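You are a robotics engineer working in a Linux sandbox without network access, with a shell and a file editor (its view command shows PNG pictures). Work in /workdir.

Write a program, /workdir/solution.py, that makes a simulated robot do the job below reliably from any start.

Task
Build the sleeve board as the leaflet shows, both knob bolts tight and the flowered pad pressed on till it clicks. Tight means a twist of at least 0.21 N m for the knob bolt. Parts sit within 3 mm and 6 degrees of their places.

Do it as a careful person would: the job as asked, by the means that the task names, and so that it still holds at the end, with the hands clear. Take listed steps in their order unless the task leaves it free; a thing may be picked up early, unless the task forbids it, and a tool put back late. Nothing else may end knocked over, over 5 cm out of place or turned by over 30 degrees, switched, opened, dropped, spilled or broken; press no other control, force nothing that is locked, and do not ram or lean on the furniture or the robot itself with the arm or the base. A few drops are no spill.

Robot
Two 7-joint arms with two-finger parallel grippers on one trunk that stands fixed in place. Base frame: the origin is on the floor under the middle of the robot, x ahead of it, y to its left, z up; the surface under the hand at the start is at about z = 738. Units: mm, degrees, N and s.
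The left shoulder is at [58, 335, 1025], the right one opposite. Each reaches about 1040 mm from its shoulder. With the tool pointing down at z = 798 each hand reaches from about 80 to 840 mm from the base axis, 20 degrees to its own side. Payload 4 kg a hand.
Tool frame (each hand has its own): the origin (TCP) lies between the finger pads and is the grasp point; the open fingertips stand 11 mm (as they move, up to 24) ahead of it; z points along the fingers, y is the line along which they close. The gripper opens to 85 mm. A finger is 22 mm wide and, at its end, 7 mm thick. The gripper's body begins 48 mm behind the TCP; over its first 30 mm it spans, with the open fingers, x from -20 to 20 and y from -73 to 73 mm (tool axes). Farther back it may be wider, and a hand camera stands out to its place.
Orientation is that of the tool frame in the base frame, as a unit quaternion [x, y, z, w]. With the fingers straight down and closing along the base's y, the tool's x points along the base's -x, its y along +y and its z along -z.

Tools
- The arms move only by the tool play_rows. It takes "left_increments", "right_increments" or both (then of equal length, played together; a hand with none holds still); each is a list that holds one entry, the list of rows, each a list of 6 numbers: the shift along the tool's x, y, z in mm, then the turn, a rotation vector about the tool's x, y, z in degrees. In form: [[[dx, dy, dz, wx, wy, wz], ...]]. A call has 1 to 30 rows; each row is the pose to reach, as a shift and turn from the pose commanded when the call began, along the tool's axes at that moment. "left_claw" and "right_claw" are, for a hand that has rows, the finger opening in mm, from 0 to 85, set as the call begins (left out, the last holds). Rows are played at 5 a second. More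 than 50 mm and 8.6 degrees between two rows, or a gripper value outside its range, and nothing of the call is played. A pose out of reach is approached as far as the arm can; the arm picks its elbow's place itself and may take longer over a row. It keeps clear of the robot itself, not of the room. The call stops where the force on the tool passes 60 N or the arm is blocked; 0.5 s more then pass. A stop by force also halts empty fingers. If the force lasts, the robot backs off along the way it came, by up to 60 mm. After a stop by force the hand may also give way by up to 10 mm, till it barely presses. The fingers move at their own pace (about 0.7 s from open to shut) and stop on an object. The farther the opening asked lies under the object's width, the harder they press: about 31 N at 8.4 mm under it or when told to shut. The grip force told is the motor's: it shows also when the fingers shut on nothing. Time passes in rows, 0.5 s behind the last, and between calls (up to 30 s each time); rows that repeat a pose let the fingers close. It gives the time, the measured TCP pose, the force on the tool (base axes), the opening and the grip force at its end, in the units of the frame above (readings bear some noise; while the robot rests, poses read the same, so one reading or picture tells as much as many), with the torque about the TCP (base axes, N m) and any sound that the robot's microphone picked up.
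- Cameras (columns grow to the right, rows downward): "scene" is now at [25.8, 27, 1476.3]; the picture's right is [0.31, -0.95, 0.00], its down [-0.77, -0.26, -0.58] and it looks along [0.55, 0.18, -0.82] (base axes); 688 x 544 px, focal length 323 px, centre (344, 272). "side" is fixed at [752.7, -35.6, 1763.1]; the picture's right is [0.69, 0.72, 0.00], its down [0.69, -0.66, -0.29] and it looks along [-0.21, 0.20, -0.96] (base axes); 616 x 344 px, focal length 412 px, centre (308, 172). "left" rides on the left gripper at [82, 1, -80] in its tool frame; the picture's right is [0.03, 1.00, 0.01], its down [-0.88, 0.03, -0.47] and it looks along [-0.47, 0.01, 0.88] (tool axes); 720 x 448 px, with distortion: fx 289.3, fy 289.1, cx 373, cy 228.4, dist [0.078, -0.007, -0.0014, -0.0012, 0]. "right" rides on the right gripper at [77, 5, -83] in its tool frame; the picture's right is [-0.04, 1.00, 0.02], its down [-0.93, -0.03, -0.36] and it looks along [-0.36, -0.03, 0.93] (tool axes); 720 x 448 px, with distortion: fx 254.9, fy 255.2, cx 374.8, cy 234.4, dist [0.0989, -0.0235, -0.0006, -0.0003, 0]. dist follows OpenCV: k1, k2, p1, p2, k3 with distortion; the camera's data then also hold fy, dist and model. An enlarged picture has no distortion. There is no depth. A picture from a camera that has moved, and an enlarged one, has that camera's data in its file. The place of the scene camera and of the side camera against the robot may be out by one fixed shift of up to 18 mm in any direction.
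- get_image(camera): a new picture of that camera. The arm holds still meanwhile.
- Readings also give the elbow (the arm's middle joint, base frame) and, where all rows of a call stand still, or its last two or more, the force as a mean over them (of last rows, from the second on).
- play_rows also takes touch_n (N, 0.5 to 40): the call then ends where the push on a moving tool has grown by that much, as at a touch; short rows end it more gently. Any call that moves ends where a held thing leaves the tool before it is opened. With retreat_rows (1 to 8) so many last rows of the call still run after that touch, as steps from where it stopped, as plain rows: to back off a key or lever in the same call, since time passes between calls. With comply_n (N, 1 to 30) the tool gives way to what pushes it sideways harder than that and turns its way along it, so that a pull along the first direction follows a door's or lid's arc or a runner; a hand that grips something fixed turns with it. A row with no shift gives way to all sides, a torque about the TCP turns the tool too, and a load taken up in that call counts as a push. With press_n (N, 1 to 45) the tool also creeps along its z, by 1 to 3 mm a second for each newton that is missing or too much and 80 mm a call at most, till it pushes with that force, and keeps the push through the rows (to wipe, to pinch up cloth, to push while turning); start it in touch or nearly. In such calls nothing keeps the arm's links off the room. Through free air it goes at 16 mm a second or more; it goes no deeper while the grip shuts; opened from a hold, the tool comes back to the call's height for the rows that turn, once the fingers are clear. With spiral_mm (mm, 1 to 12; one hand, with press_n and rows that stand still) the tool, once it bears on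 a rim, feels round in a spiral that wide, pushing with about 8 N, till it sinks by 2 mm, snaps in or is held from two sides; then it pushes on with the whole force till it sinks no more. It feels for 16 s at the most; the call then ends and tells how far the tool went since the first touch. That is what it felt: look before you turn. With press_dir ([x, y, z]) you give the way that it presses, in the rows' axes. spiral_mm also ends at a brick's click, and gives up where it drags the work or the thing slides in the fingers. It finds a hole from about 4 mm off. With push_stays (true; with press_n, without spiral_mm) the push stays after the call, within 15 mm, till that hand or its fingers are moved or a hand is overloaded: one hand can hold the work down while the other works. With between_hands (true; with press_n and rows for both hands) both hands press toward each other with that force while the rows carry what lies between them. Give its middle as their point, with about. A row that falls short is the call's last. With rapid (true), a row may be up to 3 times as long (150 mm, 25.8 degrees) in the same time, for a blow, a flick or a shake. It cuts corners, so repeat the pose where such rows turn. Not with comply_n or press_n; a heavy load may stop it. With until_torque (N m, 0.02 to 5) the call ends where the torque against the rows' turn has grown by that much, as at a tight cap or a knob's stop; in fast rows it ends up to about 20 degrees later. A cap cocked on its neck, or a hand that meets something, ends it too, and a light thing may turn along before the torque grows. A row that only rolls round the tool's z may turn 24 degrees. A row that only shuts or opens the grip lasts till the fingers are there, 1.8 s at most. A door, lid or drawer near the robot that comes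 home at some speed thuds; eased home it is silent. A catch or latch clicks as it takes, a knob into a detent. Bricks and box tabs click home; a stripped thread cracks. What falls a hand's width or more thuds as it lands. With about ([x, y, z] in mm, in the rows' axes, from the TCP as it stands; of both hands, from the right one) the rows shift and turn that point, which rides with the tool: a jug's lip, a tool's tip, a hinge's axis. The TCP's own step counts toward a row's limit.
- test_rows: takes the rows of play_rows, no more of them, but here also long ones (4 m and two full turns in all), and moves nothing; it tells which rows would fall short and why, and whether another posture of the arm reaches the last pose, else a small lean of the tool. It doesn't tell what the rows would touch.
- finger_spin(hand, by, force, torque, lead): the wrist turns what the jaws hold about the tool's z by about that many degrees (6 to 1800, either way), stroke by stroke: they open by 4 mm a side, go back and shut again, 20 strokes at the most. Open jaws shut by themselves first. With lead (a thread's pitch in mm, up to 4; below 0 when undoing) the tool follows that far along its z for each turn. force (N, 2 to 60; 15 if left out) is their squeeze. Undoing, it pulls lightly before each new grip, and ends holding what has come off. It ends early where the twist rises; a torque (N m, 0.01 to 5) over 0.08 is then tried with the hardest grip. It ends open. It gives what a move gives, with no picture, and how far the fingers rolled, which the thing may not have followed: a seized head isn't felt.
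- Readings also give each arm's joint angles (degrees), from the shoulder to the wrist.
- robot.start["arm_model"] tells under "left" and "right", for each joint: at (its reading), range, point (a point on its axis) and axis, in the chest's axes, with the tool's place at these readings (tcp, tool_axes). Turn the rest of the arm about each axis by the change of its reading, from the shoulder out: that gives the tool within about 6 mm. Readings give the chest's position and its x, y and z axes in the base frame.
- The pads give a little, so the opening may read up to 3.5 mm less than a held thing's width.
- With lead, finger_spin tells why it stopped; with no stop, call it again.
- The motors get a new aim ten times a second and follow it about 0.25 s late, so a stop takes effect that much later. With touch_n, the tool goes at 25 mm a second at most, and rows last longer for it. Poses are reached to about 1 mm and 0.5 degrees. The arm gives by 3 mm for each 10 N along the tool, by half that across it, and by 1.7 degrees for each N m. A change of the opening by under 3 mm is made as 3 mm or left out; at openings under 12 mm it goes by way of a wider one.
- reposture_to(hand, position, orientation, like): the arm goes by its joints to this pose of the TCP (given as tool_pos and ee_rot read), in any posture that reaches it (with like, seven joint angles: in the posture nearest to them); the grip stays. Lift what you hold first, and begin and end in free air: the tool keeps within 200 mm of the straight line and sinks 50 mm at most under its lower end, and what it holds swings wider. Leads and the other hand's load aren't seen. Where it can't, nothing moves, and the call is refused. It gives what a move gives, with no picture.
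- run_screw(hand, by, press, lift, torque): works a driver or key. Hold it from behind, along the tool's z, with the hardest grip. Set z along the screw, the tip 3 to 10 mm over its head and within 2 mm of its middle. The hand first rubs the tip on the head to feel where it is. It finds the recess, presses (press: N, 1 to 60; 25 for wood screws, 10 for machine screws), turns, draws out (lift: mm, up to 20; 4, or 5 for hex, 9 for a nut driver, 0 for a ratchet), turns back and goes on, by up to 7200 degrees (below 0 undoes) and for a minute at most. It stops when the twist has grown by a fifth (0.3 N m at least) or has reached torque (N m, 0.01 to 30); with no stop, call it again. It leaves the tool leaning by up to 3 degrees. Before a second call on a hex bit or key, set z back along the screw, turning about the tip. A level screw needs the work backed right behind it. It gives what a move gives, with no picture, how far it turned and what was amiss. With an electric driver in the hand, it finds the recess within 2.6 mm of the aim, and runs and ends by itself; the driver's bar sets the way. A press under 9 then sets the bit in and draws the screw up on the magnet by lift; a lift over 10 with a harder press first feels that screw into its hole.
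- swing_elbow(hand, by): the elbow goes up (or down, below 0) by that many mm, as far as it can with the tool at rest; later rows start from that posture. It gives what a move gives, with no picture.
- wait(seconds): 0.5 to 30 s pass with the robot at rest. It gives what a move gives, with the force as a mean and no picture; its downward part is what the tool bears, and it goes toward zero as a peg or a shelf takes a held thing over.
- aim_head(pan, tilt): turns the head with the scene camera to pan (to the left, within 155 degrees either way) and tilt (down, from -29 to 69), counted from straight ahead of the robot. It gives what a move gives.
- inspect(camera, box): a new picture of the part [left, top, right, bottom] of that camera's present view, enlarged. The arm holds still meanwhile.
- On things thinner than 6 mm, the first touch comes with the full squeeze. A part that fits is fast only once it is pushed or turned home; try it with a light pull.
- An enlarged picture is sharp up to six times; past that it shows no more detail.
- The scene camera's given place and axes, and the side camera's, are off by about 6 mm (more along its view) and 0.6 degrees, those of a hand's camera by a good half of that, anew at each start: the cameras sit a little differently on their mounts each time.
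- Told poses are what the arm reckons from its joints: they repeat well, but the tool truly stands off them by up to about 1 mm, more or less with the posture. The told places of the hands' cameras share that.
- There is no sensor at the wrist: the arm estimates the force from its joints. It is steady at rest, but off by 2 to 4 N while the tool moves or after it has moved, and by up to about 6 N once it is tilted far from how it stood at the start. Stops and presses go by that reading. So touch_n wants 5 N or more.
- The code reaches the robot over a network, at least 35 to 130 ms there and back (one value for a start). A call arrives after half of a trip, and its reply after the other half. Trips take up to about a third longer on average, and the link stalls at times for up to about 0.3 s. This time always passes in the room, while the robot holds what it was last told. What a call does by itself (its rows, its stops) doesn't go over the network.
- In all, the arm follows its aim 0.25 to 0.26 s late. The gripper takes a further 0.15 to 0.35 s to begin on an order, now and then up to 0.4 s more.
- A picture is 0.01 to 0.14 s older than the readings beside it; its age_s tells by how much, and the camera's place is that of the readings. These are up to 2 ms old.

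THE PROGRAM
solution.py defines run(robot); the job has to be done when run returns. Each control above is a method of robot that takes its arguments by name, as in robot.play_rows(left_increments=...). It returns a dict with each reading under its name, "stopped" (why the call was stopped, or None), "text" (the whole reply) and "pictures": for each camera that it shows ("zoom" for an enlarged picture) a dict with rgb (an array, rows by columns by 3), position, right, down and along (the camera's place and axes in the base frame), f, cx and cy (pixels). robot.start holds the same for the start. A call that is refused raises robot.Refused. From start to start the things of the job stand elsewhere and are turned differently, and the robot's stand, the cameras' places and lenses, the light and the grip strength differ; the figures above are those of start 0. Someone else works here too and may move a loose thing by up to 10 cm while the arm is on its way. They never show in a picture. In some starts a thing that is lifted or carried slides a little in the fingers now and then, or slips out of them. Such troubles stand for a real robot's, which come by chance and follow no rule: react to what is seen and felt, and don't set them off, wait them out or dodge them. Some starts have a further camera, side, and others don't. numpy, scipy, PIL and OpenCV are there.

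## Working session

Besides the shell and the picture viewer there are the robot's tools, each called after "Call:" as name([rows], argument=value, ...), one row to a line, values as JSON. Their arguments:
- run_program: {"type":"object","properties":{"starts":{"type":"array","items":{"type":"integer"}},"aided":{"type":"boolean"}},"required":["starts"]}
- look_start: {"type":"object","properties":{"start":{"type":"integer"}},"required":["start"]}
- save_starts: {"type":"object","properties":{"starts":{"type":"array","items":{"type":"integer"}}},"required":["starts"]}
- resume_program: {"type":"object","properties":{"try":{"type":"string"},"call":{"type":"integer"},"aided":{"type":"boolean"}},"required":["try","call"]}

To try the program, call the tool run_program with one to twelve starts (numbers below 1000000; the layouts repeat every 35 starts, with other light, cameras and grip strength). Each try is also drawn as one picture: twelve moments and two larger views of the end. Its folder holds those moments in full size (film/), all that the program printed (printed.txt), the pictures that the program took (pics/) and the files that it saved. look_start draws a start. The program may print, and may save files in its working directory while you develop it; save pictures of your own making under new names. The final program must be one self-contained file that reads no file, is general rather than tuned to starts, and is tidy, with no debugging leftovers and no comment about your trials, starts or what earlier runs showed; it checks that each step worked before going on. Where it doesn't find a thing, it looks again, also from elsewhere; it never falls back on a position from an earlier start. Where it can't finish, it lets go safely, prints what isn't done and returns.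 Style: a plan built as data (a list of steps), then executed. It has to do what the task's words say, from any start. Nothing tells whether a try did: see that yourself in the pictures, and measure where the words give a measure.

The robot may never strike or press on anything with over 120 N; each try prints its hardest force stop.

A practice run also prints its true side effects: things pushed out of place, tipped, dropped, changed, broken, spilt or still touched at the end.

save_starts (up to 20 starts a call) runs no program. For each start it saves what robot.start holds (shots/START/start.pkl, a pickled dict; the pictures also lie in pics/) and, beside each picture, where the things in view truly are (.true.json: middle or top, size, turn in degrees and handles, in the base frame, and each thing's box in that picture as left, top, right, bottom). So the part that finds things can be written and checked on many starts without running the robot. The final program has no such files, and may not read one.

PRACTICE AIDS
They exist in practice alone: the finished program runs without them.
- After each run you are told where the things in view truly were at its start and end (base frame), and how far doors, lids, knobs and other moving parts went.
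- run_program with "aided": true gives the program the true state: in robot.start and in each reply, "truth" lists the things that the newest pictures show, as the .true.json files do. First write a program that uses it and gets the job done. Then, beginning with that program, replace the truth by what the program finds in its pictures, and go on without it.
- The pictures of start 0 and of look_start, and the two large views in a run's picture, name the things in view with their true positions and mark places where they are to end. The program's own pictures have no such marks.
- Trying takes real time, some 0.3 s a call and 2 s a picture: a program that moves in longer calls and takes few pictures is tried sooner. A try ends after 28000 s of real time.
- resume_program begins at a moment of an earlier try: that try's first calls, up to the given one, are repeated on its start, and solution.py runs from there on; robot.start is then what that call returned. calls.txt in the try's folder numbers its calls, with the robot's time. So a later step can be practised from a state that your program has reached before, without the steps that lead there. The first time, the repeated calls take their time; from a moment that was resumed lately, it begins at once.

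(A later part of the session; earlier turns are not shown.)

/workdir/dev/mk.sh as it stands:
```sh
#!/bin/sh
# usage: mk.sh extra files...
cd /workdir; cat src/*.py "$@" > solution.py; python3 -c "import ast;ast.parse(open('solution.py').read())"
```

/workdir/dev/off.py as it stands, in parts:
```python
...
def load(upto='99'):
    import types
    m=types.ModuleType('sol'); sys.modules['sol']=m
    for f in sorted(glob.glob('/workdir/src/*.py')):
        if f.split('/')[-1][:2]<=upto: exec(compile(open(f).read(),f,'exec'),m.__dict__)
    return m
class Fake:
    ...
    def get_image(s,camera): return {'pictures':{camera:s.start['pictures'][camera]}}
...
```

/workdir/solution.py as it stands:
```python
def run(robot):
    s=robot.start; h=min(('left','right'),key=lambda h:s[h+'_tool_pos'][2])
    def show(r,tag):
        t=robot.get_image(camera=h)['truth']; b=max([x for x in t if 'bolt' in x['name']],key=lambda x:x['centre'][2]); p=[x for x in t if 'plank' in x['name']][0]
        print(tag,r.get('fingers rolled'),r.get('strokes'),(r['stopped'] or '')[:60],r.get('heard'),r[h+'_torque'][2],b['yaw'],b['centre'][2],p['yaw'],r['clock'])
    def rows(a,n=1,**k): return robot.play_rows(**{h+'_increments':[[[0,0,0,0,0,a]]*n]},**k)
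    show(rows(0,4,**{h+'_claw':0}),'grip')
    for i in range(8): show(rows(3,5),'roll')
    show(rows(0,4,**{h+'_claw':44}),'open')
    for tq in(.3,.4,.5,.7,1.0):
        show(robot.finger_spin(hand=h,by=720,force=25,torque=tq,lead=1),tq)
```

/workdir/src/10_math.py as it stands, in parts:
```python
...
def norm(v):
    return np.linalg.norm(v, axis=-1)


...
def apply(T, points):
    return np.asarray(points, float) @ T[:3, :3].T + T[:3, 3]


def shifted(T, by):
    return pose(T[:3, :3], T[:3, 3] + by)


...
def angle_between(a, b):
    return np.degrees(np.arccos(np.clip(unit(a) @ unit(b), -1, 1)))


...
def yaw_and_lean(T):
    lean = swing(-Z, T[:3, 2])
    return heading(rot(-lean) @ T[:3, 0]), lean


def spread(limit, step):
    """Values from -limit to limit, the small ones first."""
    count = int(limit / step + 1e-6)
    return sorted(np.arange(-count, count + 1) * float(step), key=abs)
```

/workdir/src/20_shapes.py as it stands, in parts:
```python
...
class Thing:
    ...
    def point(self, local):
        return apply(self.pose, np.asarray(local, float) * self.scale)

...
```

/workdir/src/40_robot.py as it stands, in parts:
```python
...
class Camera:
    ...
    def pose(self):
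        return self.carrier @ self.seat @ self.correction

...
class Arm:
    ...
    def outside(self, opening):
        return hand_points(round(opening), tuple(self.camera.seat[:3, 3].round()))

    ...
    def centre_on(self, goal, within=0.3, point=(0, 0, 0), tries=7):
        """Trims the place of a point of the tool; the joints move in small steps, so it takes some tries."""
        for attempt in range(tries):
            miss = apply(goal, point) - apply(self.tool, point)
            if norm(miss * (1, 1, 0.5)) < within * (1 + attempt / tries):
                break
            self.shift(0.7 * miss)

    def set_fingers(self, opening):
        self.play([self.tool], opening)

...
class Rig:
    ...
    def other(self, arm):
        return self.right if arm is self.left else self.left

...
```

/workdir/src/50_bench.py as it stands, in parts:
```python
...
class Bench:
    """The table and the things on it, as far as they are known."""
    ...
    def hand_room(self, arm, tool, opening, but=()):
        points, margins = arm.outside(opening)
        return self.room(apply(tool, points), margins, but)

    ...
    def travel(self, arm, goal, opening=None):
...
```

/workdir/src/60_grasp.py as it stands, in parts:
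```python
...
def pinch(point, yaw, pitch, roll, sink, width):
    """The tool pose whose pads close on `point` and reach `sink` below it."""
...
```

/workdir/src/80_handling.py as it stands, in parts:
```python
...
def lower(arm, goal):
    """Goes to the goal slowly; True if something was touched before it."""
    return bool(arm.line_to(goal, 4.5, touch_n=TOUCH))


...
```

```bash
cd /workdir; ls runs/017_start0/state5*; cat >> src/80_handling.py <<'E'


def steadying(bench, arm, board):
    """The cost and the pose for a hand to hold the board's free end, clear of the hand on the knobs."""
    angles = list(itertools.product((225, 250, 305), (0, 180), spread(45, 15)))
    tools = np.array([board.pose @ pinch(np.array([x, 0, 8]) * board.scale, yaw, pitch, 0, 10, 48)
                      for x, yaw, pitch in angles])
    best = np.inf, None
    for tool, strain in zip(tools, arm.strain(pose(p=Z * 20) @ tools)):
        points = apply(tool, arm.outside(70)[0])
        leeway = min(norm((points - board.point((x, 0, 0)))[:, :2]).min() for x in BOLT_HOLES)
        cost = strain + max(0, 175 - leeway) / 40 + angle_between(tool[:3, 2], -Z) / 200
        if leeway > 130 and cost < best[0] and bench.hand_room(arm, tool, 70, [board]) > 8:
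            best = cost, tool
    return best
E
cat > dev/restore.py <<'E'

def restore(robot,path):
    rig=Rig(robot); b=Bench(rig)
    th,b.level,b.scale,cs=pickle.load(open(path,'rb'))[:4]
    for c,T in zip((rig.head,rig.left.camera,rig.right.camera),cs): c.correction=T
    for k,T,s,built in th:
        if k not in SHAPES: continue
        t=Thing(k,SHAPES[k],T,s); b.things.append(t)
        if built: b.built.append(t)
    b.built.sort(key=lambda t:t.kind!='plank')
    return rig,b
E
cat > dev/e7.py <<'E'

def run(robot):
    import glob
    rig,b=restore(robot,sorted(glob.glob('/workdir/runs/017_start0/state5*'))[0])
    arm=min(rig.arms,key=lambda a:a.tool[2,3]); h=arm.name; o=rig.other(arm)
    c,T=steadying(b,o,[t for t in b.things if t.kind=='board'][0]); print(h,c,yaw_and_lean(T))
    b.travel(o,shifted(T,Z*40),70); lower(o,T); o.centre_on(T); o.set_fingers(0); print(o.opening,o.force)
    def show(r,tag):
        t=robot.get_image(camera=h)['truth']; b=max([x for x in t if 'bolt' in x['name']],key=lambda x:x['centre'][2]); p=[x for x in t if 'plank' in x['name']][0]
        print(tag,r.get('fingers rolled'),r.get('strokes'),(r['stopped'] or '')[:60],r.get('heard'),r[h+'_torque'][2],b['yaw'],b['centre'][2],p['yaw'],r['clock'])
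    def rows(a,n=1,**k): return robot.play_rows(**{h+'_increments':[[[0,0,0,0,0,a]]*n]},**k)
    for tq in(.3,.4,.5,.6,.7,.85,1.0,1.3,1.7,2.5):
        show(robot.finger_spin(hand=h,by=60,force=25,torque=tq,lead=1),tq)
E
dev/mk.sh dev/truth.py dev/trace.py dev/restore.py dev/e7.py
```

```text
runs/017_start0/state573.pkl
runs/017_start0/state580.pkl
```

Call:
resume_program(try="017_start0", call=578, aided=true)

```text
start 0: the program ran to its end; ended at 1014 s after 26 calls; force stops 0; side effects: sleeve top is still touched; picture: runs/019_start0/film.png
truly, at the start (base frame, mm): base plank middle [566.0, 159.0, 746.0], turned -67.0 degrees; riser block middle [447.0, 490.0, 767.0], turned -141.0 degrees; tapered board middle [600.0, 473.0, 749.0], turned 112.0 degrees; dowel middle [743.0, -50.0, 757.0], turned -92.0 degrees; dowel middle [364.0, 172.0, 757.0], turned -148.0 degrees; dowel middle [617.0, 87.0, 775.0], turned 103.0 degrees; dowel middle [595.0, -228.0, 757.0], turned -29.0 degrees; washer middle [634.0, -88.0, 781.0], turned 88.0 degrees; washer middle [653.0, -154.0, 781.0], turned -77.0 degrees; flowered pad middle [412.0, 210.0, 746.0], turned 108.0 degrees; knob bolt middle [432.0, 11.0, 747.0], turned -177.0 degrees; knob bolt middle [487.0, -98.0, 747.0], turned 92.0 degrees; hardware stand middle [643.0, -121.0, 761.0], turned -74.0 degrees; leaflet middle [876.0, 276.0, 877.0], turned -79.0 degrees
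truly, at the end (base frame, mm): base plank middle [566.0, 161.0, 746.0], turned -68.0 degrees; riser block middle [535.0, 236.0, 785.0], turned -67.0 degrees; tapered board middle [566.0, 161.0, 827.0], turned -67.0 degrees; dowel middle [520.0, 270.0, 808.0], turned -91.0 degrees; washer middle [531.0, 242.0, 832.0], turned -71.0 degrees; flowered pad middle [412.0, 210.0, 746.0], turned 108.0 degrees; knob bolt middle [432.0, 11.0, 747.0], turned -177.0 degrees; knob bolt middle [510.0, 298.0, 797.0], turned 161.0 degrees; hardware stand middle [643.0, -121.0, 761.0], turned -74.0 degrees; leaflet middle [876.0, 276.0, 877.0], turned -79.0 degrees
left 0.07607788632729244 (np.float64(-66.71961285633238), array([ 0., -0.,  0.]))
44.8 [-0.1 -0.8  2.3]
0.3 1.0 2 the twist at the wrist rose to the torque asked for None -0.01 -170.0 797.0 -67.0 889.4
0.4 17.0 2 the twist at the wrist rose to the torque asked for None 0.0 169.0 797.0 -67.0 903.5
0.5 60.0 2  None 0.03 167.0 797.0 -67.0 921.1
0.6 60.0 1  None -0.06 165.0 797.0 -67.0 929.4
0.7 60.0 1  None 0.0 164.0 797.0 -67.0 944.6
0.85 60.0 1  None -0.06 164.0 797.0 -67.0 958.6
1.0 60.0 1  None -0.21 163.0 797.0 -67.0 972.3
1.3 60.0 1  None -0.02 162.0 797.0 -67.0 986.3
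1.7 60.0 1  None -0.07 161.0 797.0 -68.0 1000.1
2.5 60.0 1  None -0.02 161.0 797.0 -68.0 1013.8
```

```bash
cd /workdir && ls && wc -l src/*.py dev/*.py && cat dev/mk.sh && cat src/10_math.py src/20_shapes.py
```

```text
dev
pics
runs
shots
solution.py
src
start0
   109 src/10_math.py
   207 src/20_shapes.py
   218 src/30_fit.py
   261 src/40_robot.py
    87 src/50_bench.py
   178 src/60_grasp.py
    62 src/72_calibrate.py
   189 src/80_handling.py
    55 dev/base0.py
    32 dev/e1.py
    28 dev/e2.py
    20 dev/e3.py
    40 dev/e4.py
    19 dev/e5.py
    73 dev/e6.py
    13 dev/e7.py
   100 dev/exp_base.py
   144 dev/geo.py
     9 dev/lg.py
    10 dev/mont.py
    30 dev/off.py
    11 dev/restore.py
    18 dev/stats.py
    59 dev/trace.py
    19 dev/truth.py
  1991 total
#!/bin/sh
# usage: mk.sh extra files...
cd /workdir; cat src/*.py "$@" > solution.py; python3 -c "import ast;ast.parse(open('solution.py').read())"
"""Builds the sleeve board: dowels, riser, dowels, board, washers, knob bolts, pad.

Every part has a wire model that is fitted to the edges in the pictures. The job is the list
PLAN at the end of this file; each step is carried out, checked and, if need be, tried again.
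Lengths are in mm, angles in degrees, poses are 4 x 4 matrices in the robot's base frame.
"""
import functools
import itertools
from dataclasses import dataclass

import cv2
import numpy as np
from scipy.spatial import ConvexHull
from scipy.spatial.transform import Rotation

X, Y, Z = np.eye(3)


class Trouble(Exception):
    """A step went otherwise than planned; it may be tried again."""


# ---------------------------------------------------------------- geometry

def norm(v):
    return np.linalg.norm(v, axis=-1)


def unit(v):
    v = np.asarray(v, float)
    return v / np.maximum(norm(v), 1e-9)[..., None]


def rot(vector):
    return cv2.Rodrigues(np.radians(np.asarray(vector, float)))[0]


def rotvec(R):
    return Rotation.from_matrix(R[:3, :3]).as_rotvec(degrees=True)


def pose(R=np.eye(3), p=(0, 0, 0)):
    T = np.eye(4)
    T[:3, :3], T[:3, 3] = R, p
    return T


def inverse(T):
    return pose(T[:3, :3].T, -T[:3, :3].T @ T[:3, 3])


def apply(T, points):
    return np.asarray(points, float) @ T[:3, :3].T + T[:3, 3]


def shifted(T, by):
    return pose(T[:3, :3], T[:3, 3] + by)


def turned(T, vector, about):
    """T turned by a rotation vector round the point `about`."""
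    R = rot(vector)
    return pose(R, about - R @ about) @ T


def apart(a, b):
    """How much two poses differ; a degree counts as 2 mm."""
    return norm(a[:3, 3] - b[:3, 3]) + 2 * norm(rotvec(inverse(a) @ b))


def heading(v):
    return np.degrees(np.arctan2(v[1], v[0]))


def towards(angle):
    return np.array([np.cos(np.radians(angle)), np.sin(np.radians(angle)), 0])


def wrap(angle):
    return (angle + 180) % 360 - 180


def angle_between(a, b):
    return np.degrees(np.arccos(np.clip(unit(a) @ unit(b), -1, 1)))


def swing(a, b):
    """The shortest turn that takes direction a to direction b."""
    return unit(np.cross(a, b)) * angle_between(a, b)


def flat(x, y, z, yaw=0.0):
    return pose(rot(Z * yaw), (x, y, z))


def downward(yaw, lean=(0, 0, 0)):
    """Tool axes: fingers down, camera side at `yaw`, then leant by a level rotation vector."""
    return rot(lean) @ rot(Z * yaw) @ np.diag([1.0, -1, -1])


def yaw_and_lean(T):
    lean = swing(-Z, T[:3, 2])
    return heading(rot(-lean) @ T[:3, 0]), lean


def spread(limit, step):
    """Values from -limit to limit, the small ones first."""
    count = int(limit / step + 1e-6)
    return sorted(np.arange(-count, count + 1) * float(step), key=abs)
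# ---------------------------------------------------------------- the kit
# Nominal sizes. The whole kit shares one scale, which is measured on the plank. The long parts
# have their origin under the first bolt hole and x along their length, so that in the finished
# board their frames differ only in height.

BOLT_HOLES, DOWEL_HOLES, STUDS = (0, 60), (30, 125), (160, 280)
PLANK_H, RISER_H, BOARD_H, PAD_H, WASHER_H, DOWEL_H = 18, 60, 16, 18, 3, 40
SHAFT_L, KNOB_H, KNOB_R, STUD_H = 90, 16, 15, 8
KNOB = (0, 0, SHAFT_L + KNOB_H / 2)
LYING_BOLT = 82.2   # its axis' angle from the vertical
PAD_ENDS = (88, 328)
WASHER_POSTS = ((-35, 0, 42), (35, 0, 42))


def circle(x, y, r, corners=24):
    t = np.arange(corners) * 2 * np.pi / corners
    r *= 1 + (np.pi / corners) ** 2 / 3
    return np.c_[x + r * np.cos(t), y + r * np.sin(t)]


def outline(x0, x1, w0, w1, r0, r1, inset=0.0):
    """A trapezoid from x0 (width w0, corner radius r0) to x1 (w1, r1)."""
    slope = np.arctan2((w0 - w1) / 2, x1 - x0)
    side = []
    for x, r, start, end in ((x1 - r1, r1, 0, np.pi / 2 - slope), (x0 + r0, r0, np.pi / 2 - slope, np.pi)):
        y = w0 / 2 - (x - x0) * np.tan(slope) - r / np.cos(slope)
        t = np.linspace(start, end, 6)
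        side.extend(np.c_[x + (r - inset) * np.cos(t), y + (r - inset) * np.sin(t)])
    return np.vstack([side, np.array(side[::-1]) * (1, -1)])


def at_height(xy, z):
    return np.c_[xy, np.full(len(xy), float(z))]


def prism(xy, z0, z1):
    return np.vstack([at_height(xy, z0), at_height(xy, z1)])


def lathed(profile, x=0.0, y=0.0):
    return np.vstack([at_height(circle(x, y, r), z) for z, r in profile])


def box(xs, ys, zs):
    return np.array(list(itertools.product(xs, ys, zs)), float)


class Solid:
    """A convex body. Its silhouette is matched with the pictures if `drawn`."""

    def __init__(self, corners, drawn=True):
        self.corners, self.drawn = corners, drawn
        self.planes = np.unique(ConvexHull(corners).equations.round(4), axis=0)
        self.centre = (corners.min(0) + corners.max(0)) / 2
        self.radius = norm(corners - self.centre).max()

    def heights(self, points):
        return points @ self.planes[:, :3].T + self.planes[:, 3]

    def hides(self, eye, points, skin):
        """Which lines of sight from `eye` to `points` pass deeper than `skin` through the body."""
        hidden = norm(np.cross(unit(points - eye), self.centre - eye)) < self.radius - skin
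        start = self.heights(eye) + skin
        change = self.heights(points[hidden]) + skin - start
        change[np.abs(change) < 1e-9] = 1e-9
        share = -start / change
        enters = np.where(change < 0, share, 0).max(1, initial=0)
        leaves = np.where(change > 0, share, 1).min(1, initial=1)
        hidden[hidden] = enters < leaves
        return hidden


class Shape:
    """Solids, and rings: sharp edges that lie on their upper faces."""

    def __init__(self, solids, rings=(), is_round=False):
        self.solids, self.rings, self.is_round = solids, rings, is_round
        corners = np.vstack([solid.corners for solid in solids])
        self.low, self.high = corners.min(0), corners.max(0)
        self.centre = (self.low + self.high) / 2
        self.radius = norm(corners - self.centre).max()

    def cloud(self):
        """Points spread over the surface."""
        spacing = np.clip(self.radius / 25, 3, 12)
        points = []
        for solid in self.solids:
            for a, b, c in solid.corners[ConvexHull(solid.corners).simplices]:
                count = int(max(norm(b - a), norm(c - a), norm(c - b)) / spacing) + 1
                i, j = np.triu_indices(count + 1)
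                points.append(a + np.outer(i / count, b - a) + np.outer(1 - j / count, c - a))
        points = np.vstack(points)
        return points[np.unique((points / spacing).round(), axis=0, return_index=True)[1]]


def holes(places, r, z, y=0.0):
    return [at_height(circle(x, y, r), z) for x in places]


def kit_shapes():
    plank = outline(-40, 340, 100.1, 100.1, 15, 15)
    riser = outline(-22, 155.6, 43.6, 43.6, 11.2, 11.2)
    board = outline(-30, 330, 76, 42.2, 18, 18)
    stand = outline(-80, 80, 150, 150, 5, 5)
    pad = [at_height(outline(*PAD_ENDS, 64.4, 41.5, 15.3, 18.8, inset), z)
           for z, inset in ((0, 0), (11.4, 0), (13.9, 0.5), (16.1, 1.9), (17.5, 4.1), (PAD_H, 6.6))]
    stud = ((BOARD_H, 3.75), (BOARD_H + STUD_H - 1.3, 3.75), (BOARD_H + STUD_H - 0.3, 2.75))
    lobes = circle(0, 0, 1, 40) * (KNOB_R - 1.2 + 1.2 * np.cos(np.arange(40) * np.pi / 4))[:, None]
    knob = np.vstack([prism(lobes, SHAFT_L, SHAFT_L + KNOB_H - 1.2), at_height(0.92 * lobes, SHAFT_L + KNOB_H)])
    return {
        "plank": Shape([Solid(prism(plank, 0, PLANK_H))],
                       [at_height(plank, PLANK_H), *holes(DOWEL_HOLES, 6.15, PLANK_H),
                        *holes(BOLT_HOLES, 5.7, PLANK_H), *holes(BOLT_HOLES, 3.25, PLANK_H)]),
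        "riser": Shape([Solid(prism(riser, 0.4, RISER_H - 0.4))],
                       holes(DOWEL_HOLES, 6.45, RISER_H - 0.4) + holes(BOLT_HOLES, 3.8, RISER_H - 0.4)),
        "board": Shape([Solid(prism(board, 0, BOARD_H))] + [Solid(lathed(stud, x)) for x in STUDS],
                       [at_height(board, BOARD_H), *holes(DOWEL_HOLES, 6.15, BOARD_H),
                        *holes(BOLT_HOLES, 3.5, BOARD_H)]),
        "pad": Shape([Solid(np.vstack(pad))]),
        "stand": Shape([Solid(prism(stand, 0, 30))]
                       + [Solid(lathed(((30, 6), (z, 6)), x, y), False) for x, y, z in WASHER_POSTS],
                       holes((-60, -20, 20, 60), 6.75, 30, -45) + holes((-35, 35), 3.45, 30, 50.4)),
        "dowel": Shape([Solid(lathed(((0, 4.6), (1.5, 5.9), (DOWEL_H - 1.5, 5.9), (DOWEL_H, 4.6))))],
                       is_round=True),
        "washer": Shape([Solid(lathed(((0, 12), (WASHER_H, 12))))],
                        holes([0], 12, WASHER_H) + holes([0], 3.35, WASHER_H), True),
        "bolt": Shape([Solid(lathed(((0, 2.3), (0.8, 2.85), (SHAFT_L, 2.85)))), Solid(knob)], is_round=True),
    }


SHAPES = kit_shapes()


@dataclass(eq=False)
class Thing:
    kind: str
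    shape: Shape
    pose: np.ndarray
    scale: float = 1.0

    def point(self, local):
        return apply(self.pose, np.asarray(local, float) * self.scale)

    def local(self, points):
        return apply(inverse(self.pose), points) / self.scale

    @property
    def centre(self):
        return self.point(self.shape.centre)

    @property
    def tilt(self):
        return angle_between(self.pose[:3, 2], Z)

    @property
    def lies(self):
        return self.tilt > 15

    def at(self, new_pose):
        return Thing(self.kind, self.shape, new_pose, self.scale)

    def distance(self, points):
        """A lower bound of each point's distance from the thing, negative inside it."""
        local = self.local(points)
        gap = norm(np.maximum(np.maximum(self.shape.low - local, local - self.shape.high), 0))
        near = gap < 20
        if near.any():
            exact = np.min([solid.heights(local[near]).max(1) for solid in self.shape.solids], axis=0)
            gap[near] = np.where(gap[near] > 0, np.maximum(exact, gap[near]), exact)
        return gap * self.scale

    def hides(self, eye, points, skin):
        eye, points = self.local(eye), self.local(points)
        return np.any([solid.hides(eye, points, skin) for solid in self.shape.solids], axis=0)


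def fingertip(opening):
    """How far the fingertips stand ahead of the tool's origin; they swing on links."""
    return 11 + 0.94 * (np.sqrt(57.15 ** 2 - (opening / 2 - 4.9) ** 2) - 43.04)


def hand_boxes(opening, camera):
    """The gripper and the wrist as (x, y, z) ranges in the tool frame; the camera comes last."""
    tip, half = fingertip(opening), opening / 2
    boxes = []
    for side in (-1, 1):
        boxes += [((-11, 11), (side * half, side * (half + 7.5)), (tip - 19, tip)),
                  ((-12, 12), (side * half, side * (half + 18)), (tip - 40, tip - 19)),
                  ((-19, 19), (side * half, side * (half * 0.6 + 46)), (-50, tip - 40))]
    boxes += [((-22, 22), (-73, 73), (-82, -50)), ((-42, 42), (-46, 46), (-140, -70)),
              ((-60, -35), (-22, 22), (-110, -62)), ((-46, 85), (-48, 48), (-175, -135)),
              ((-46, 46), (-46, 46), (-350, -175)),
              ((35, camera[0] + 28), (camera[1] - 18, camera[1] + 18), (camera[2] - 40, camera[2] + 8))]
    return np.sort(np.array(boxes, float), axis=2)


@functools.lru_cache(maxsize=None)
def hand_points(opening, camera):
    """Points on the hand's surface, and the room that each needs beyond what the fingertips do."""
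    points, margins = [], []
    for ranges in hand_boxes(opening, camera):
        spacing = 3 if ranges[2, 1] > 10 else 6 if ranges[2, 1] > -10 else 12 if ranges[2, 1] > -130 else 25
        grid = box(*(np.linspace(low, high, int((high - low) / spacing) + 2) for low, high in ranges))
        points.append(grid[np.isclose(grid[..., None], ranges).any((1, 2))])
        margins.append(np.full(len(points[-1]), (spacing - 3) / 3))
    return np.vstack(points), np.concatenate(margins)
```

```bash
cd /workdir && cat src/30_fit.py src/40_robot.py
```

```text
# ---------------------------------------------------------------- fitting models to pictures

EDGE = 0.02   # change of log colour per pixel from which an edge counts fully


def told_pose(picture):
    u, _, vt = np.linalg.svd(np.c_[picture["right"], picture["down"], picture["along"]])
    return pose(u @ vt, picture["position"])


def sample(image, pixels):
    """The image at pixels (..., 2), interpolated; zero outside."""
    grid = pixels.reshape(-1, pixels.shape[-2], 2).astype(np.float32)
    return cv2.remap(image, grid, None, cv2.INTER_LINEAR).reshape(*pixels.shape[:-1], -1)


class View:
    """A picture without distortion, and the pose of its camera, good to about `slack` mm."""

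    def __init__(self, picture, correction, slack, hands):
        self.rgb, self.f = picture["rgb"], picture["f"]
        self.middle = np.array([picture["cx"], picture["cy"]]) - 0.5
        self.size = np.array(self.rgb.shape[1::-1])
        self.told = told_pose(picture)
        self.pose = self.told @ correction
        self.slack, self.hands = slack, hands
        red, green, blue = np.log(cv2.GaussianBlur(self.rgb.astype(np.float32), (0, 0), 1.0) + 25).transpose(2, 0, 1)
        self.colour = np.dstack([(red + green + blue) / 3, red - blue, green - (red + blue) / 2])
        dx, dy = (cv2.Sobel(self.colour, cv2.CV_32F, *order, scale=1 / 8) for order in ((1, 0), (0, 1)))
        xx, yy, xy = (dx * dx).sum(2), (dy * dy).sum(2), (dx * dy).sum(2)
        self.directions = np.dstack([xx - yy, 2 * xy]) / (xx + yy + EDGE ** 2)[..., None]

    @property
    def eye(self):
        return self.pose[:3, 3]

    def project(self, points):
        local = (points - self.eye) @ self.pose[:3, :3]
        return local[..., :2] / np.maximum(local[..., 2:], 5) * self.f + self.middle

    def pixel_size(self, point):
        return max((point - self.eye) @ self.pose[:3, 2], 60) / self.f

    def on_level(self, pixels, z):
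        """Where the lines of sight through pixels meet the level z."""
        rays = np.insert((pixels - self.middle) / self.f, 2, 1, axis=-1) @ self.pose[:3, :3].T
        return self.eye + rays * (z - self.eye[2]) / np.minimum(rays[..., 2:], -1e-3)

    def shows(self, points, others=()):
        """Which points lie in the picture with no hand or other thing in front of them."""
        pixels = self.project(points)
        shown = np.all((pixels > 4) & (pixels < self.size - 5), axis=1)
        for thing in (*self.hands, *others):
            if shown.any():
                shown[shown] = ~thing.hides(self.eye, points[shown], -0.6 if thing.kind == "hand" else 0.7)
        return shown

    def contour(self, thing, others=(), spacing=4):
        """Points on the thing's visible edges, and the edges' directions there."""
        loops = [thing.point(ring) for ring in thing.shape.rings]
        for solid in thing.shape.solids:
            if solid.drawn:
                corners = thing.point(solid.corners)
                hull = cv2.convexHull(self.project(corners).astype(np.float32), returnPoints=False)
                loops.append(corners[hull[:, 0]])
        step = spacing * self.pixel_size(thing.centre)
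        points, tangents = [], []
        for loop in loops:
            sides = np.roll(loop, -1, axis=0) - loop
            run = np.r_[0, np.cumsum(norm(sides))]
            count = int(np.clip(run[-1] / step, 10, 1200 / spacing))
            along = (np.arange(count) + 0.5) * run[-1] / count
            side = np.searchsorted(run, along) - 1
            tangents.append(unit(sides[side]))
            points.append(loop[side] + tangents[-1] * (along - run[side])[:, None])
        points, tangents = np.vstack(points), np.vstack(tangents)
        shown = self.shows(points, [thing, *(other for other in others if other is not thing)])
        return points[shown], tangents[shown]

    def normals(self, points, tangents):
        along = unit(self.project(points + 0.1 * tangents) - self.project(points))
        return np.stack([along[..., 1], -along[..., 0]], axis=-1)

    def agreement(self, points, tangents, blur):
        """From -1 to 1 for each point: whether the picture has an edge there that runs its way."""
        field = self.directions
        if blur > 1:
            field = cv2.GaussianBlur(field, (0, 0), blur) * np.float32(np.hypot(1, blur / 2.5))
        nx, ny = np.moveaxis(self.normals(points, tangents), -1, 0)
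        seen = sample(field, self.project(points))
        return np.clip(seen[..., 0] * (nx * nx - ny * ny) + seen[..., 1] * 2 * nx * ny, -1, 1)

    def nearest_edges(self, points, tangents, reach):
        """Searches across the contour: the normals, the edges' offsets in pixels, and their weights."""
        pixels, normals = self.project(points), self.normals(points, tangents)
        steps = np.arange(-np.ceil(reach) - 1, np.ceil(reach) + 1.1, 0.5)
        line = np.clip(pixels[:, None] + normals[:, None] * steps[:, None], 0, self.size - 1)
        profile = sample(self.colour, line)
        slope = norm(profile[:, 2:] - profile[:, :-2])
        before, here, after = slope[:, :-2], slope[:, 1:-1], slope[:, 2:]
        steps = steps[2:-2]
        merit = (here >= before) * (here >= after) * np.sqrt(here) * np.exp(-0.7 * (steps / reach) ** 2)
        best = np.arange(len(points)), merit.argmax(1)
        bend = np.minimum(before[best] - 2 * here[best] + after[best], -1e-9)
        offsets = steps[best[1]] + np.clip(0.25 * (before[best] - after[best]) / bend, -0.5, 0.5)
        return normals, offsets, (merit[best] > 0) * np.clip(1.4 * here[best] / EDGE - 0.25, 0, 1)


def match(thing, views, others=()):
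    """The share of the thing's visible contour that the pictures bear out."""
    found = []
    for view in views:
        points, tangents = view.contour(thing, others)
        if len(points):
            near = max(1.2, 0.35 / view.pixel_size(thing.centre))
            _, offsets, weights = view.nearest_edges(points, tangents, 2 * near)
            found.extend((np.abs(offsets) < near) & (weights > 0.15))
    return float(np.mean(found)) if len(found) > 12 else 0.0


def best_pose(thing, views, poses, tolerance, others=()):
    """Sets the thing to that of several nearby poses whose edges agree best with the pictures."""
    poses = np.array(poses)
    moves = poses @ inverse(thing.pose)
    scores = []
    for view in views:
        points, tangents = view.contour(thing, others, spacing=8)
        if len(points) > 5:
            turns = moves[:, :3, :3].transpose(0, 2, 1)
            blur = 0.6 * tolerance / view.pixel_size(thing.centre)
            scores.append(view.agreement(points @ turns + moves[:, None, :3, 3], tangents @ turns, blur).mean(1))
    if not scores:
        return 0.0
    scores = np.mean(scores, axis=0)
    thing.pose = poses[scores.argmax()]
    return float(scores.max())


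def search(thing, views, reach, turn, others=(), axes=np.eye(3), pivot=None):
    """A search over shifts along the first two `axes` and turns about the third, coarse to fine."""
    a, b, c = axes
    while True:
        step = reach / 4
        turn_step = max(np.degrees(step / thing.shape.radius), turn / 6)
        about = thing.centre if pivot is None else pivot
        turns = [turned(thing.pose, c * angle, about) for angle in spread(turn, turn_step)]
        poses = [shifted(T, a * i + b * j) for T in turns for i in spread(reach, step) for j in spread(reach, step)]
        score = best_pose(thing, views, poses, step, others)
        if step < 0.7:
            return score
        reach, turn = 1.5 * step, min(turn, 1.5 * turn_step)


@dataclass
class Body:
    """Things that move as one in a fit, and how freely: along and about `axes`, round `pivot`."""
    things: list
    shift: tuple
    turn: tuple
    axes: np.ndarray = None
    pivot: np.ndarray = None


def fit(bodies, views, others=(), reaches=(1.5, 1.0, 0.6, 0.4, 0.3), scale=0.0, mount=(0.0, 0.0)):
    """Moves the bodies till their contours lie on the pictures' edges.

    Each view may shift by its slack. `scale` frees the size of the things, `mount` the seat
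    (mm, degrees) of the one camera that took all the views. `reaches` is how far edges are
    sought in each round.
    """
    freedom = np.concatenate([np.r_[body.shift, np.radians(body.turn)] for body in bodies]
                             + [[view.slack] * 3 for view in views]
                             + [[mount[0]] * 3, [np.radians(mount[1])] * 3, [scale]])
    first_view = 6 * len(bodies)
    others = list({*others, *(thing for body in bodies for thing in body.things)})
    axes = [np.eye(3) if body.axes is None else body.axes for body in bodies]
    total = np.zeros(len(freedom))
    for reach in reaches:
        pivots = [body.things[0].centre if body.pivot is None else body.pivot for body in bodies]
        rows, misses, trust, widths = [], [], [], []
        for (v, view), (b, body) in itertools.product(enumerate(views), enumerate(bodies)):
            for thing in body.things:
                points, tangents = view.contour(thing, others)
                if not len(points):
                    continue
                pixels = max(reach / view.pixel_size(points.mean(0)), 1.5 + reach)
                normals, offsets, weights = view.nearest_edges(points, tangents, pixels)
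                local = apply(inverse(view.pose), points)
                slant = (normals * local[:, :2]).sum(1) / local[:, 2]
                in_camera = np.c_[normals, -slant] * view.f / local[:, 2:]
                pull, lever = in_camera @ view.pose[:3, :3].T, points - pivots[b]
                row = np.zeros((len(points), len(freedom)))
                row[:, 6 * b:6 * b + 6] = np.c_[pull @ axes[b], np.cross(lever, pull) @ axes[b]]
                row[:, first_view + 3 * v:first_view + 3 * v + 3] = -pull
                row[:, -7:] = np.c_[-in_camera, -np.cross(local, in_camera), (pull * lever).sum(1)]
                rows.append(row * freedom)
                misses.append(offsets)
                trust.append(weights)
                widths.append(np.full(len(points), 0.45 * pixels))
        if not rows:
            return
        rows, misses, trust, widths = map(np.concatenate, (rows, misses, trust, widths))
        step = np.zeros(len(freedom))
        for leniency in (2.0, 1.4, 1.0, 1.0):
            weights = trust / (1 + ((misses - rows @ step) / (leniency * widths)) ** 2) ** 2
            step = np.linalg.solve(rows.T @ (rows * weights[:, None]) + np.eye(len(step)),
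                                   rows.T @ (weights * misses) - total)
        total += step
        step = step * freedom
        for b, body in enumerate(bodies):
            shift, turn = axes[b] @ step[6 * b:6 * b + 3], axes[b] @ np.degrees(step[6 * b + 3:6 * b + 6])
            for thing in body.things:
                growth = step[-1] * (thing.pose[:3, 3] - pivots[b])
                thing.pose = shifted(turned(thing.pose, turn, pivots[b]), shift + growth)
                thing.scale *= 1 + step[-1]
        for v, view in enumerate(views):
            view.pose = shifted(view.pose, step[first_view + 3 * v:first_view + 3 * v + 3])
            view.pose = view.pose @ pose(rot(np.degrees(step[-4:-1])), step[-7:-4])
# ---------------------------------------------------------------- the robot

class Dropped(Trouble):
    """The held thing has left the fingers."""


class Camera:
    def __init__(self, rig, name, arm=None):
        self.rig, self.name, self.arm = rig, name, arm
        self.correction = np.eye(4)
        self.read_seat()

    def read_seat(self):
        picture = self.rig.call("get_image", camera=self.name)["pictures"][self.name]
        self.seat = inverse(self.carrier) @ told_pose(picture)
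        self.f, self.middle = picture["f"], np.array([picture["cx"], picture["cy"]])
        self.size = np.array(picture["rgb"].shape[1::-1], float)

    @property
    def carrier(self):
        return self.arm.tool if self.arm else np.eye(4)

    @property
    def pose(self):
        return self.carrier @ self.seat @ self.correction

    def pixels(self, points):
        local = apply(inverse(self.pose), points)
        return local[..., :2] / np.maximum(local[..., 2:], 5) * self.f + self.middle

    def hands(self):
        return [arm.body(with_camera=arm is not self.arm) for arm in self.rig.arms]

    def sees(self, points):
        pixels = self.pixels(points)
        shown = np.all((pixels > 0.03 * self.size) & (pixels < 0.97 * self.size), axis=1)
        for hand in self.hands():
            shown &= ~hand.hides(self.pose[:3, 3], points, 0)
        return shown.mean() > 0.1

    def enlarge(self, corner, size):
        box = [float(v) for v in (*corner, *(corner + size))]
        return self.rig.call("inspect", camera=self.name, box=box)["pictures"]["zoom"]

    def view(self, picture, distance=600.0):
        return View(picture, self.correction, np.hypot(0.2, (distance / 600) ** 2) if self.arm else 0.7, self.hands())

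    def frame(self, points, tiles=(1, 1)):
        """The corner and the tile size of a part of the picture that holds the points."""
        pixels = np.clip(self.pixels(points), 0, self.size)
        share = np.clip((np.ptp(pixels, axis=0) / self.size / tiles).max(), 1 / 6, 1 / max(tiles))
        whole = self.size * share * tiles
        return np.clip((pixels.min(0) + pixels.max(0) - whole) / 2, 0, self.size - whole + 1e-9), self.size * share

    def look(self, points=None, margin=0.0):
        """A view of the points and so much round them; without points, of everything."""
        if points is None:
            return self.view(self.enlarge(np.zeros(2), self.size))
        around = np.vstack([np.atleast_2d(points) + margin * side for side in (X, -X, Y, -Y, Z, -Z)])
        return self.view(self.enlarge(*self.frame(around)), norm(around.mean(0) - self.pose[:3, 3]))

    def mosaic(self, points, tiles=(3, 2)):
        """One sharp view of a wide area, put together from enlargements of equal exposure."""
        corner, size = self.frame(points, tiles)
        whole = self.enlarge(np.zeros(2), self.size)
        parts = [self.enlarge(corner + size * (i, j), size) for j in range(tiles[1]) for i in range(tiles[0])]
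        first = parts[0]
        extent = tuple(np.array(first["rgb"].shape[1::-1]) * tiles)

        def onto_mosaic(picture, image):
            zoom = first["f"] / picture["f"]
            shift = [first[c] - 0.5 - zoom * (picture[c] - 0.5) for c in ("cx", "cy")]
            return cv2.warpAffine(image.astype(np.float32), np.c_[np.eye(2) * zoom, shift], extent)

        rgb = onto_mosaic(whole, whole["rgb"])
        for part in parts:
            tile = onto_mosaic(part, part["rgb"])
            inside = onto_mosaic(part, np.ones(part["rgb"].shape[:2])) > 0.99
            rgb[inside] = tile[inside] * rgb[inside].mean(0) / tile[inside].mean(0)
        return self.view({**first, "rgb": rgb})


class Arm:
    WRIST = 309.6                                # from the wrist's centre to the tool's origin
    UPPER, FORE, REACH = 421.0, 314.5, 728.0
    JOINT_GIVE = np.array([0.5] * 4 + [2.0] * 3) * 1e-6    # radians for each N mm
    TOOL_GIVE = np.diag([0.15, 0.15, 0.3])       # mm for each N, in the tool's axes
    NEUTRAL = np.array([0.0, 25, 0, 90, 0, 65, 0])

    def __init__(self, rig, name):
        self.rig, self.name = rig, name
        self.side = 1 if name == "left" else -1
        model = rig.robot.start["arm_model"][name]
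        chest = np.array(rig.state["chest position"])
        self.zero, self.limits = np.array(model["at"]), np.array(model["range"])
        self.points, self.axes = model["point"] + chest, unit(model["axis"])
        self.zero_tool = pose(Rotation.from_matrix(np.transpose(model["tool_axes"])).as_matrix(), model["tcp"] + chest)
        self.shoulder = np.r_[self.points[0, :2], self.points[1, 2]]
        self.camera = Camera(rig, name, self)
        self.held, self.grip = None, None
        gaze = -57 * self.side
        self.watch = pose(downward(gaze + 180, swing(-Z, 0.65 * towards(gaze) - Z)), (280, 560 * self.side, 1080))
        self.watch_joints = self.follow(between(self.forward(self.NEUTRAL)[0], self.watch, 40, 8), self.NEUTRAL)

    def read(self, what):
        return np.array(self.rig.state[f"{self.name}_{what}"], float)

    @property
    def tool(self):
        return pose(Rotation.from_quat(self.read("ee_rot")).as_matrix(), self.read("tool_pos"))

    @property
    def joints(self):
        return self.read("joint angles")

    @property
    def force(self):
        return self.read("ft_force")

    @property
    def opening(self):
        return float(np.clip(self.read("opening"), 0, 85))

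    def outside(self, opening):
        return hand_points(round(opening), tuple(self.camera.seat[:3, 3].round()))

    def body(self, with_camera=True):
        boxes = hand_boxes(self.opening, self.camera.seat[:3, 3])[:None if with_camera else -1]
        return Thing("hand", Shape([Solid(box(*ranges)) for ranges in boxes]), self.tool)

    def forward(self, joints):
        """The tool's pose and the Jacobian at these joint angles."""
        R, p, points, axes = np.eye(3), np.zeros(3), [], []
        for point, axis, angle in zip(self.points, self.axes, joints - self.zero):
            points.append(R @ point + p)
            axes.append(R @ axis)
            R = R @ rot(axis * angle)
            p = points[-1] - R @ point
        tool = pose(R, p) @ self.zero_tool
        return tool, np.c_[np.cross(axes, tool[:3, 3] - points), axes].T

    def follow(self, poses, joints):
        """The joint angles with which the arm would end a way, or None if it cannot go it."""
        joints = joints.copy()
        weight = np.array([1, 1, 1, 300, 300, 300])
        for goal in poses:
            before = joints.copy()
            for _ in range(8):
                tool, jacobian = self.forward(joints)
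                miss = np.r_[goal[:3, 3] - tool[:3, 3], np.radians(rotvec(goal @ inverse(tool)))] * weight
                if norm(miss) < 1:
                    break
                jacobian *= weight[:, None]
                joints += np.degrees(jacobian.T @ np.linalg.solve(jacobian @ jacobian.T + 100 * np.eye(6), miss))
            room = np.minimum(joints - self.limits[:, 0], self.limits[:, 1] - joints)
            room_before = np.minimum(before - self.limits[:, 0], self.limits[:, 1] - before)
            if norm(miss) >= 1 or np.any((room < 5) & (room < room_before - 0.1)) or np.abs(joints - before).max() > 35:
                return None
        return joints

    def to_wrist(self, tools):
        return tools[..., :3, 3] - self.WRIST * tools[..., :3, 2] - self.shoulder

    def strain(self, tools):
        """For each pose: 0 if it is easily reached with the elbow up, 1 at the edge of what can be."""
        span, line = norm(self.to_wrist(tools)), unit(self.to_wrist(tools))
        bend = np.arccos(np.clip((span ** 2 + self.FORE ** 2 - self.UPPER ** 2) / (2 * span * self.FORE), -1, 1))
        forearm = line * np.cos(bend)[:, None] - unit(Z - line * line[:, 2:]) * np.sin(bend)[:, None]
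        kink = np.degrees(np.arccos(np.clip((forearm * tools[:, :3, 2]).sum(1), -1, 1)))
        twist = np.abs(wrap(heading(tools[:, :3, 1].T) + 90 - heading(line.T)))
        strains = np.array([(span - 660) / (self.REACH - 660), (350 - span) / 70, (kink - 92) / 18, (twist - 110) / 50])
        return np.where(strains.max(0) > 1, np.inf, (np.maximum(strains, 0) ** 2).sum(0))

    def within_reach(self, tool, reach):
        """The pose, drawn towards the shoulder on its level till the wrist is within `reach`."""
        line = self.to_wrist(tool)
        excess = norm(line[:2]) - np.sqrt(max(reach ** 2 - line[2] ** 2, 0))
        return shifted(tool, -max(excess, 0) * unit(line * (1, 1, 0)))

    def give(self):
        """How far the tool yields to a force on it: a matrix of mm for each N."""
        tool, jacobian = self.forward(self.joints)
        return (jacobian[:3] * self.JOINT_GIVE) @ jacobian[:3].T + tool[:3, :3] @ self.TOOL_GIVE @ tool[:3, :3].T

    def play(self, poses, opening=None, **options):
        """Takes the tool through the poses; returns why it was stopped, or None."""
        if opening is not None:
            options[f"{self.name}_claw"] = float(np.clip(opening, 0, 85))
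        for first in range(0, len(poses), 21):
            goals = poses[first:first + 21]
            steps = [inverse(self.tool) @ goal for goal in goals]
            rows = [[float(v) for v in (*step[:3, 3], *rotvec(step))] for step in steps]
            stopped = self.rig.call("play_rows", **{f"{self.name}_increments": [rows]}, **options)["stopped"]
            if self.held:
                self.held.pose = self.tool @ self.grip
                if stopped and "left the tool" in stopped:
                    raise Dropped(f"the {self.held.kind} slipped out of the fingers")
            if stopped:
                return stopped
            if len(goals) > 5 and apart(self.tool, goals[-1]) > 20:
                raise Trouble(f"the {self.name} arm could not follow its way")
        return None

    def line_to(self, goal, stride=15.0, **options):
        return self.play(between(self.tool, goal, stride, stride / 4), **options)

    def shift(self, by, stride=15.0, **options):
        return self.line_to(shifted(self.tool, by), stride, **options)

    def centre_on(self, goal, within=0.3, point=(0, 0, 0), tries=7):
        """Trims the place of a point of the tool; the joints move in small steps, so it takes some tries."""
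        for attempt in range(tries):
            miss = apply(goal, point) - apply(self.tool, point)
            if norm(miss * (1, 1, 0.5)) < within * (1 + attempt / tries):
                break
            self.shift(0.7 * miss)

    def set_fingers(self, opening):
        self.play([self.tool], opening)

    def reposture(self, goal, like):
        self.rig.call("reposture_to", hand=self.name, position=goal[:3, 3].tolist(), like=like.tolist(),
                      orientation=Rotation.from_matrix(goal[:3, :3]).as_quat().tolist())
        if self.held:
            self.held.pose = self.tool @ self.grip


def between(start, goal, stride, turn, long_way=False):
    """Poses from `start` (left out) to `goal`, on a straight line."""
    (yaw, lean), (goal_yaw, goal_lean) = yaw_and_lean(start), yaw_and_lean(goal)
    sweep = wrap(goal_yaw - yaw)
    sweep -= 360 * np.sign(sweep) * long_way
    way = goal[:3, 3] - start[:3, 3]
    count = int(max(norm(way) / stride, (abs(sweep) + norm(goal_lean - lean)) / turn)) + 1
    return [pose(downward(yaw + sweep * t, lean + (goal_lean - lean) * t), start[:3, 3] + way * t)
            for t in np.arange(1, count + 1) / count]


class Rig:
    """The robot with its latest readings."""

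    def __init__(self, robot):
        self.robot, self.state = robot, robot.start
        self.left, self.right = self.arms = Arm(self, "left"), Arm(self, "right")
        self.head = Camera(self, "scene")

    def call(self, control, **arguments):
        try:
            reply = getattr(self.robot, control)(**arguments)
        except self.robot.Refused as refusal:
            raise Trouble(f"{control} was refused: {refusal}") from refusal
        if "left_tool_pos" in reply:
            self.state = reply
        return reply

    def other(self, arm):
        return self.right if arm is self.left else self.left

    def aim_head(self, pan, tilt):
        self.call("aim_head", pan=pan, tilt=tilt)
        self.head.read_seat()
```

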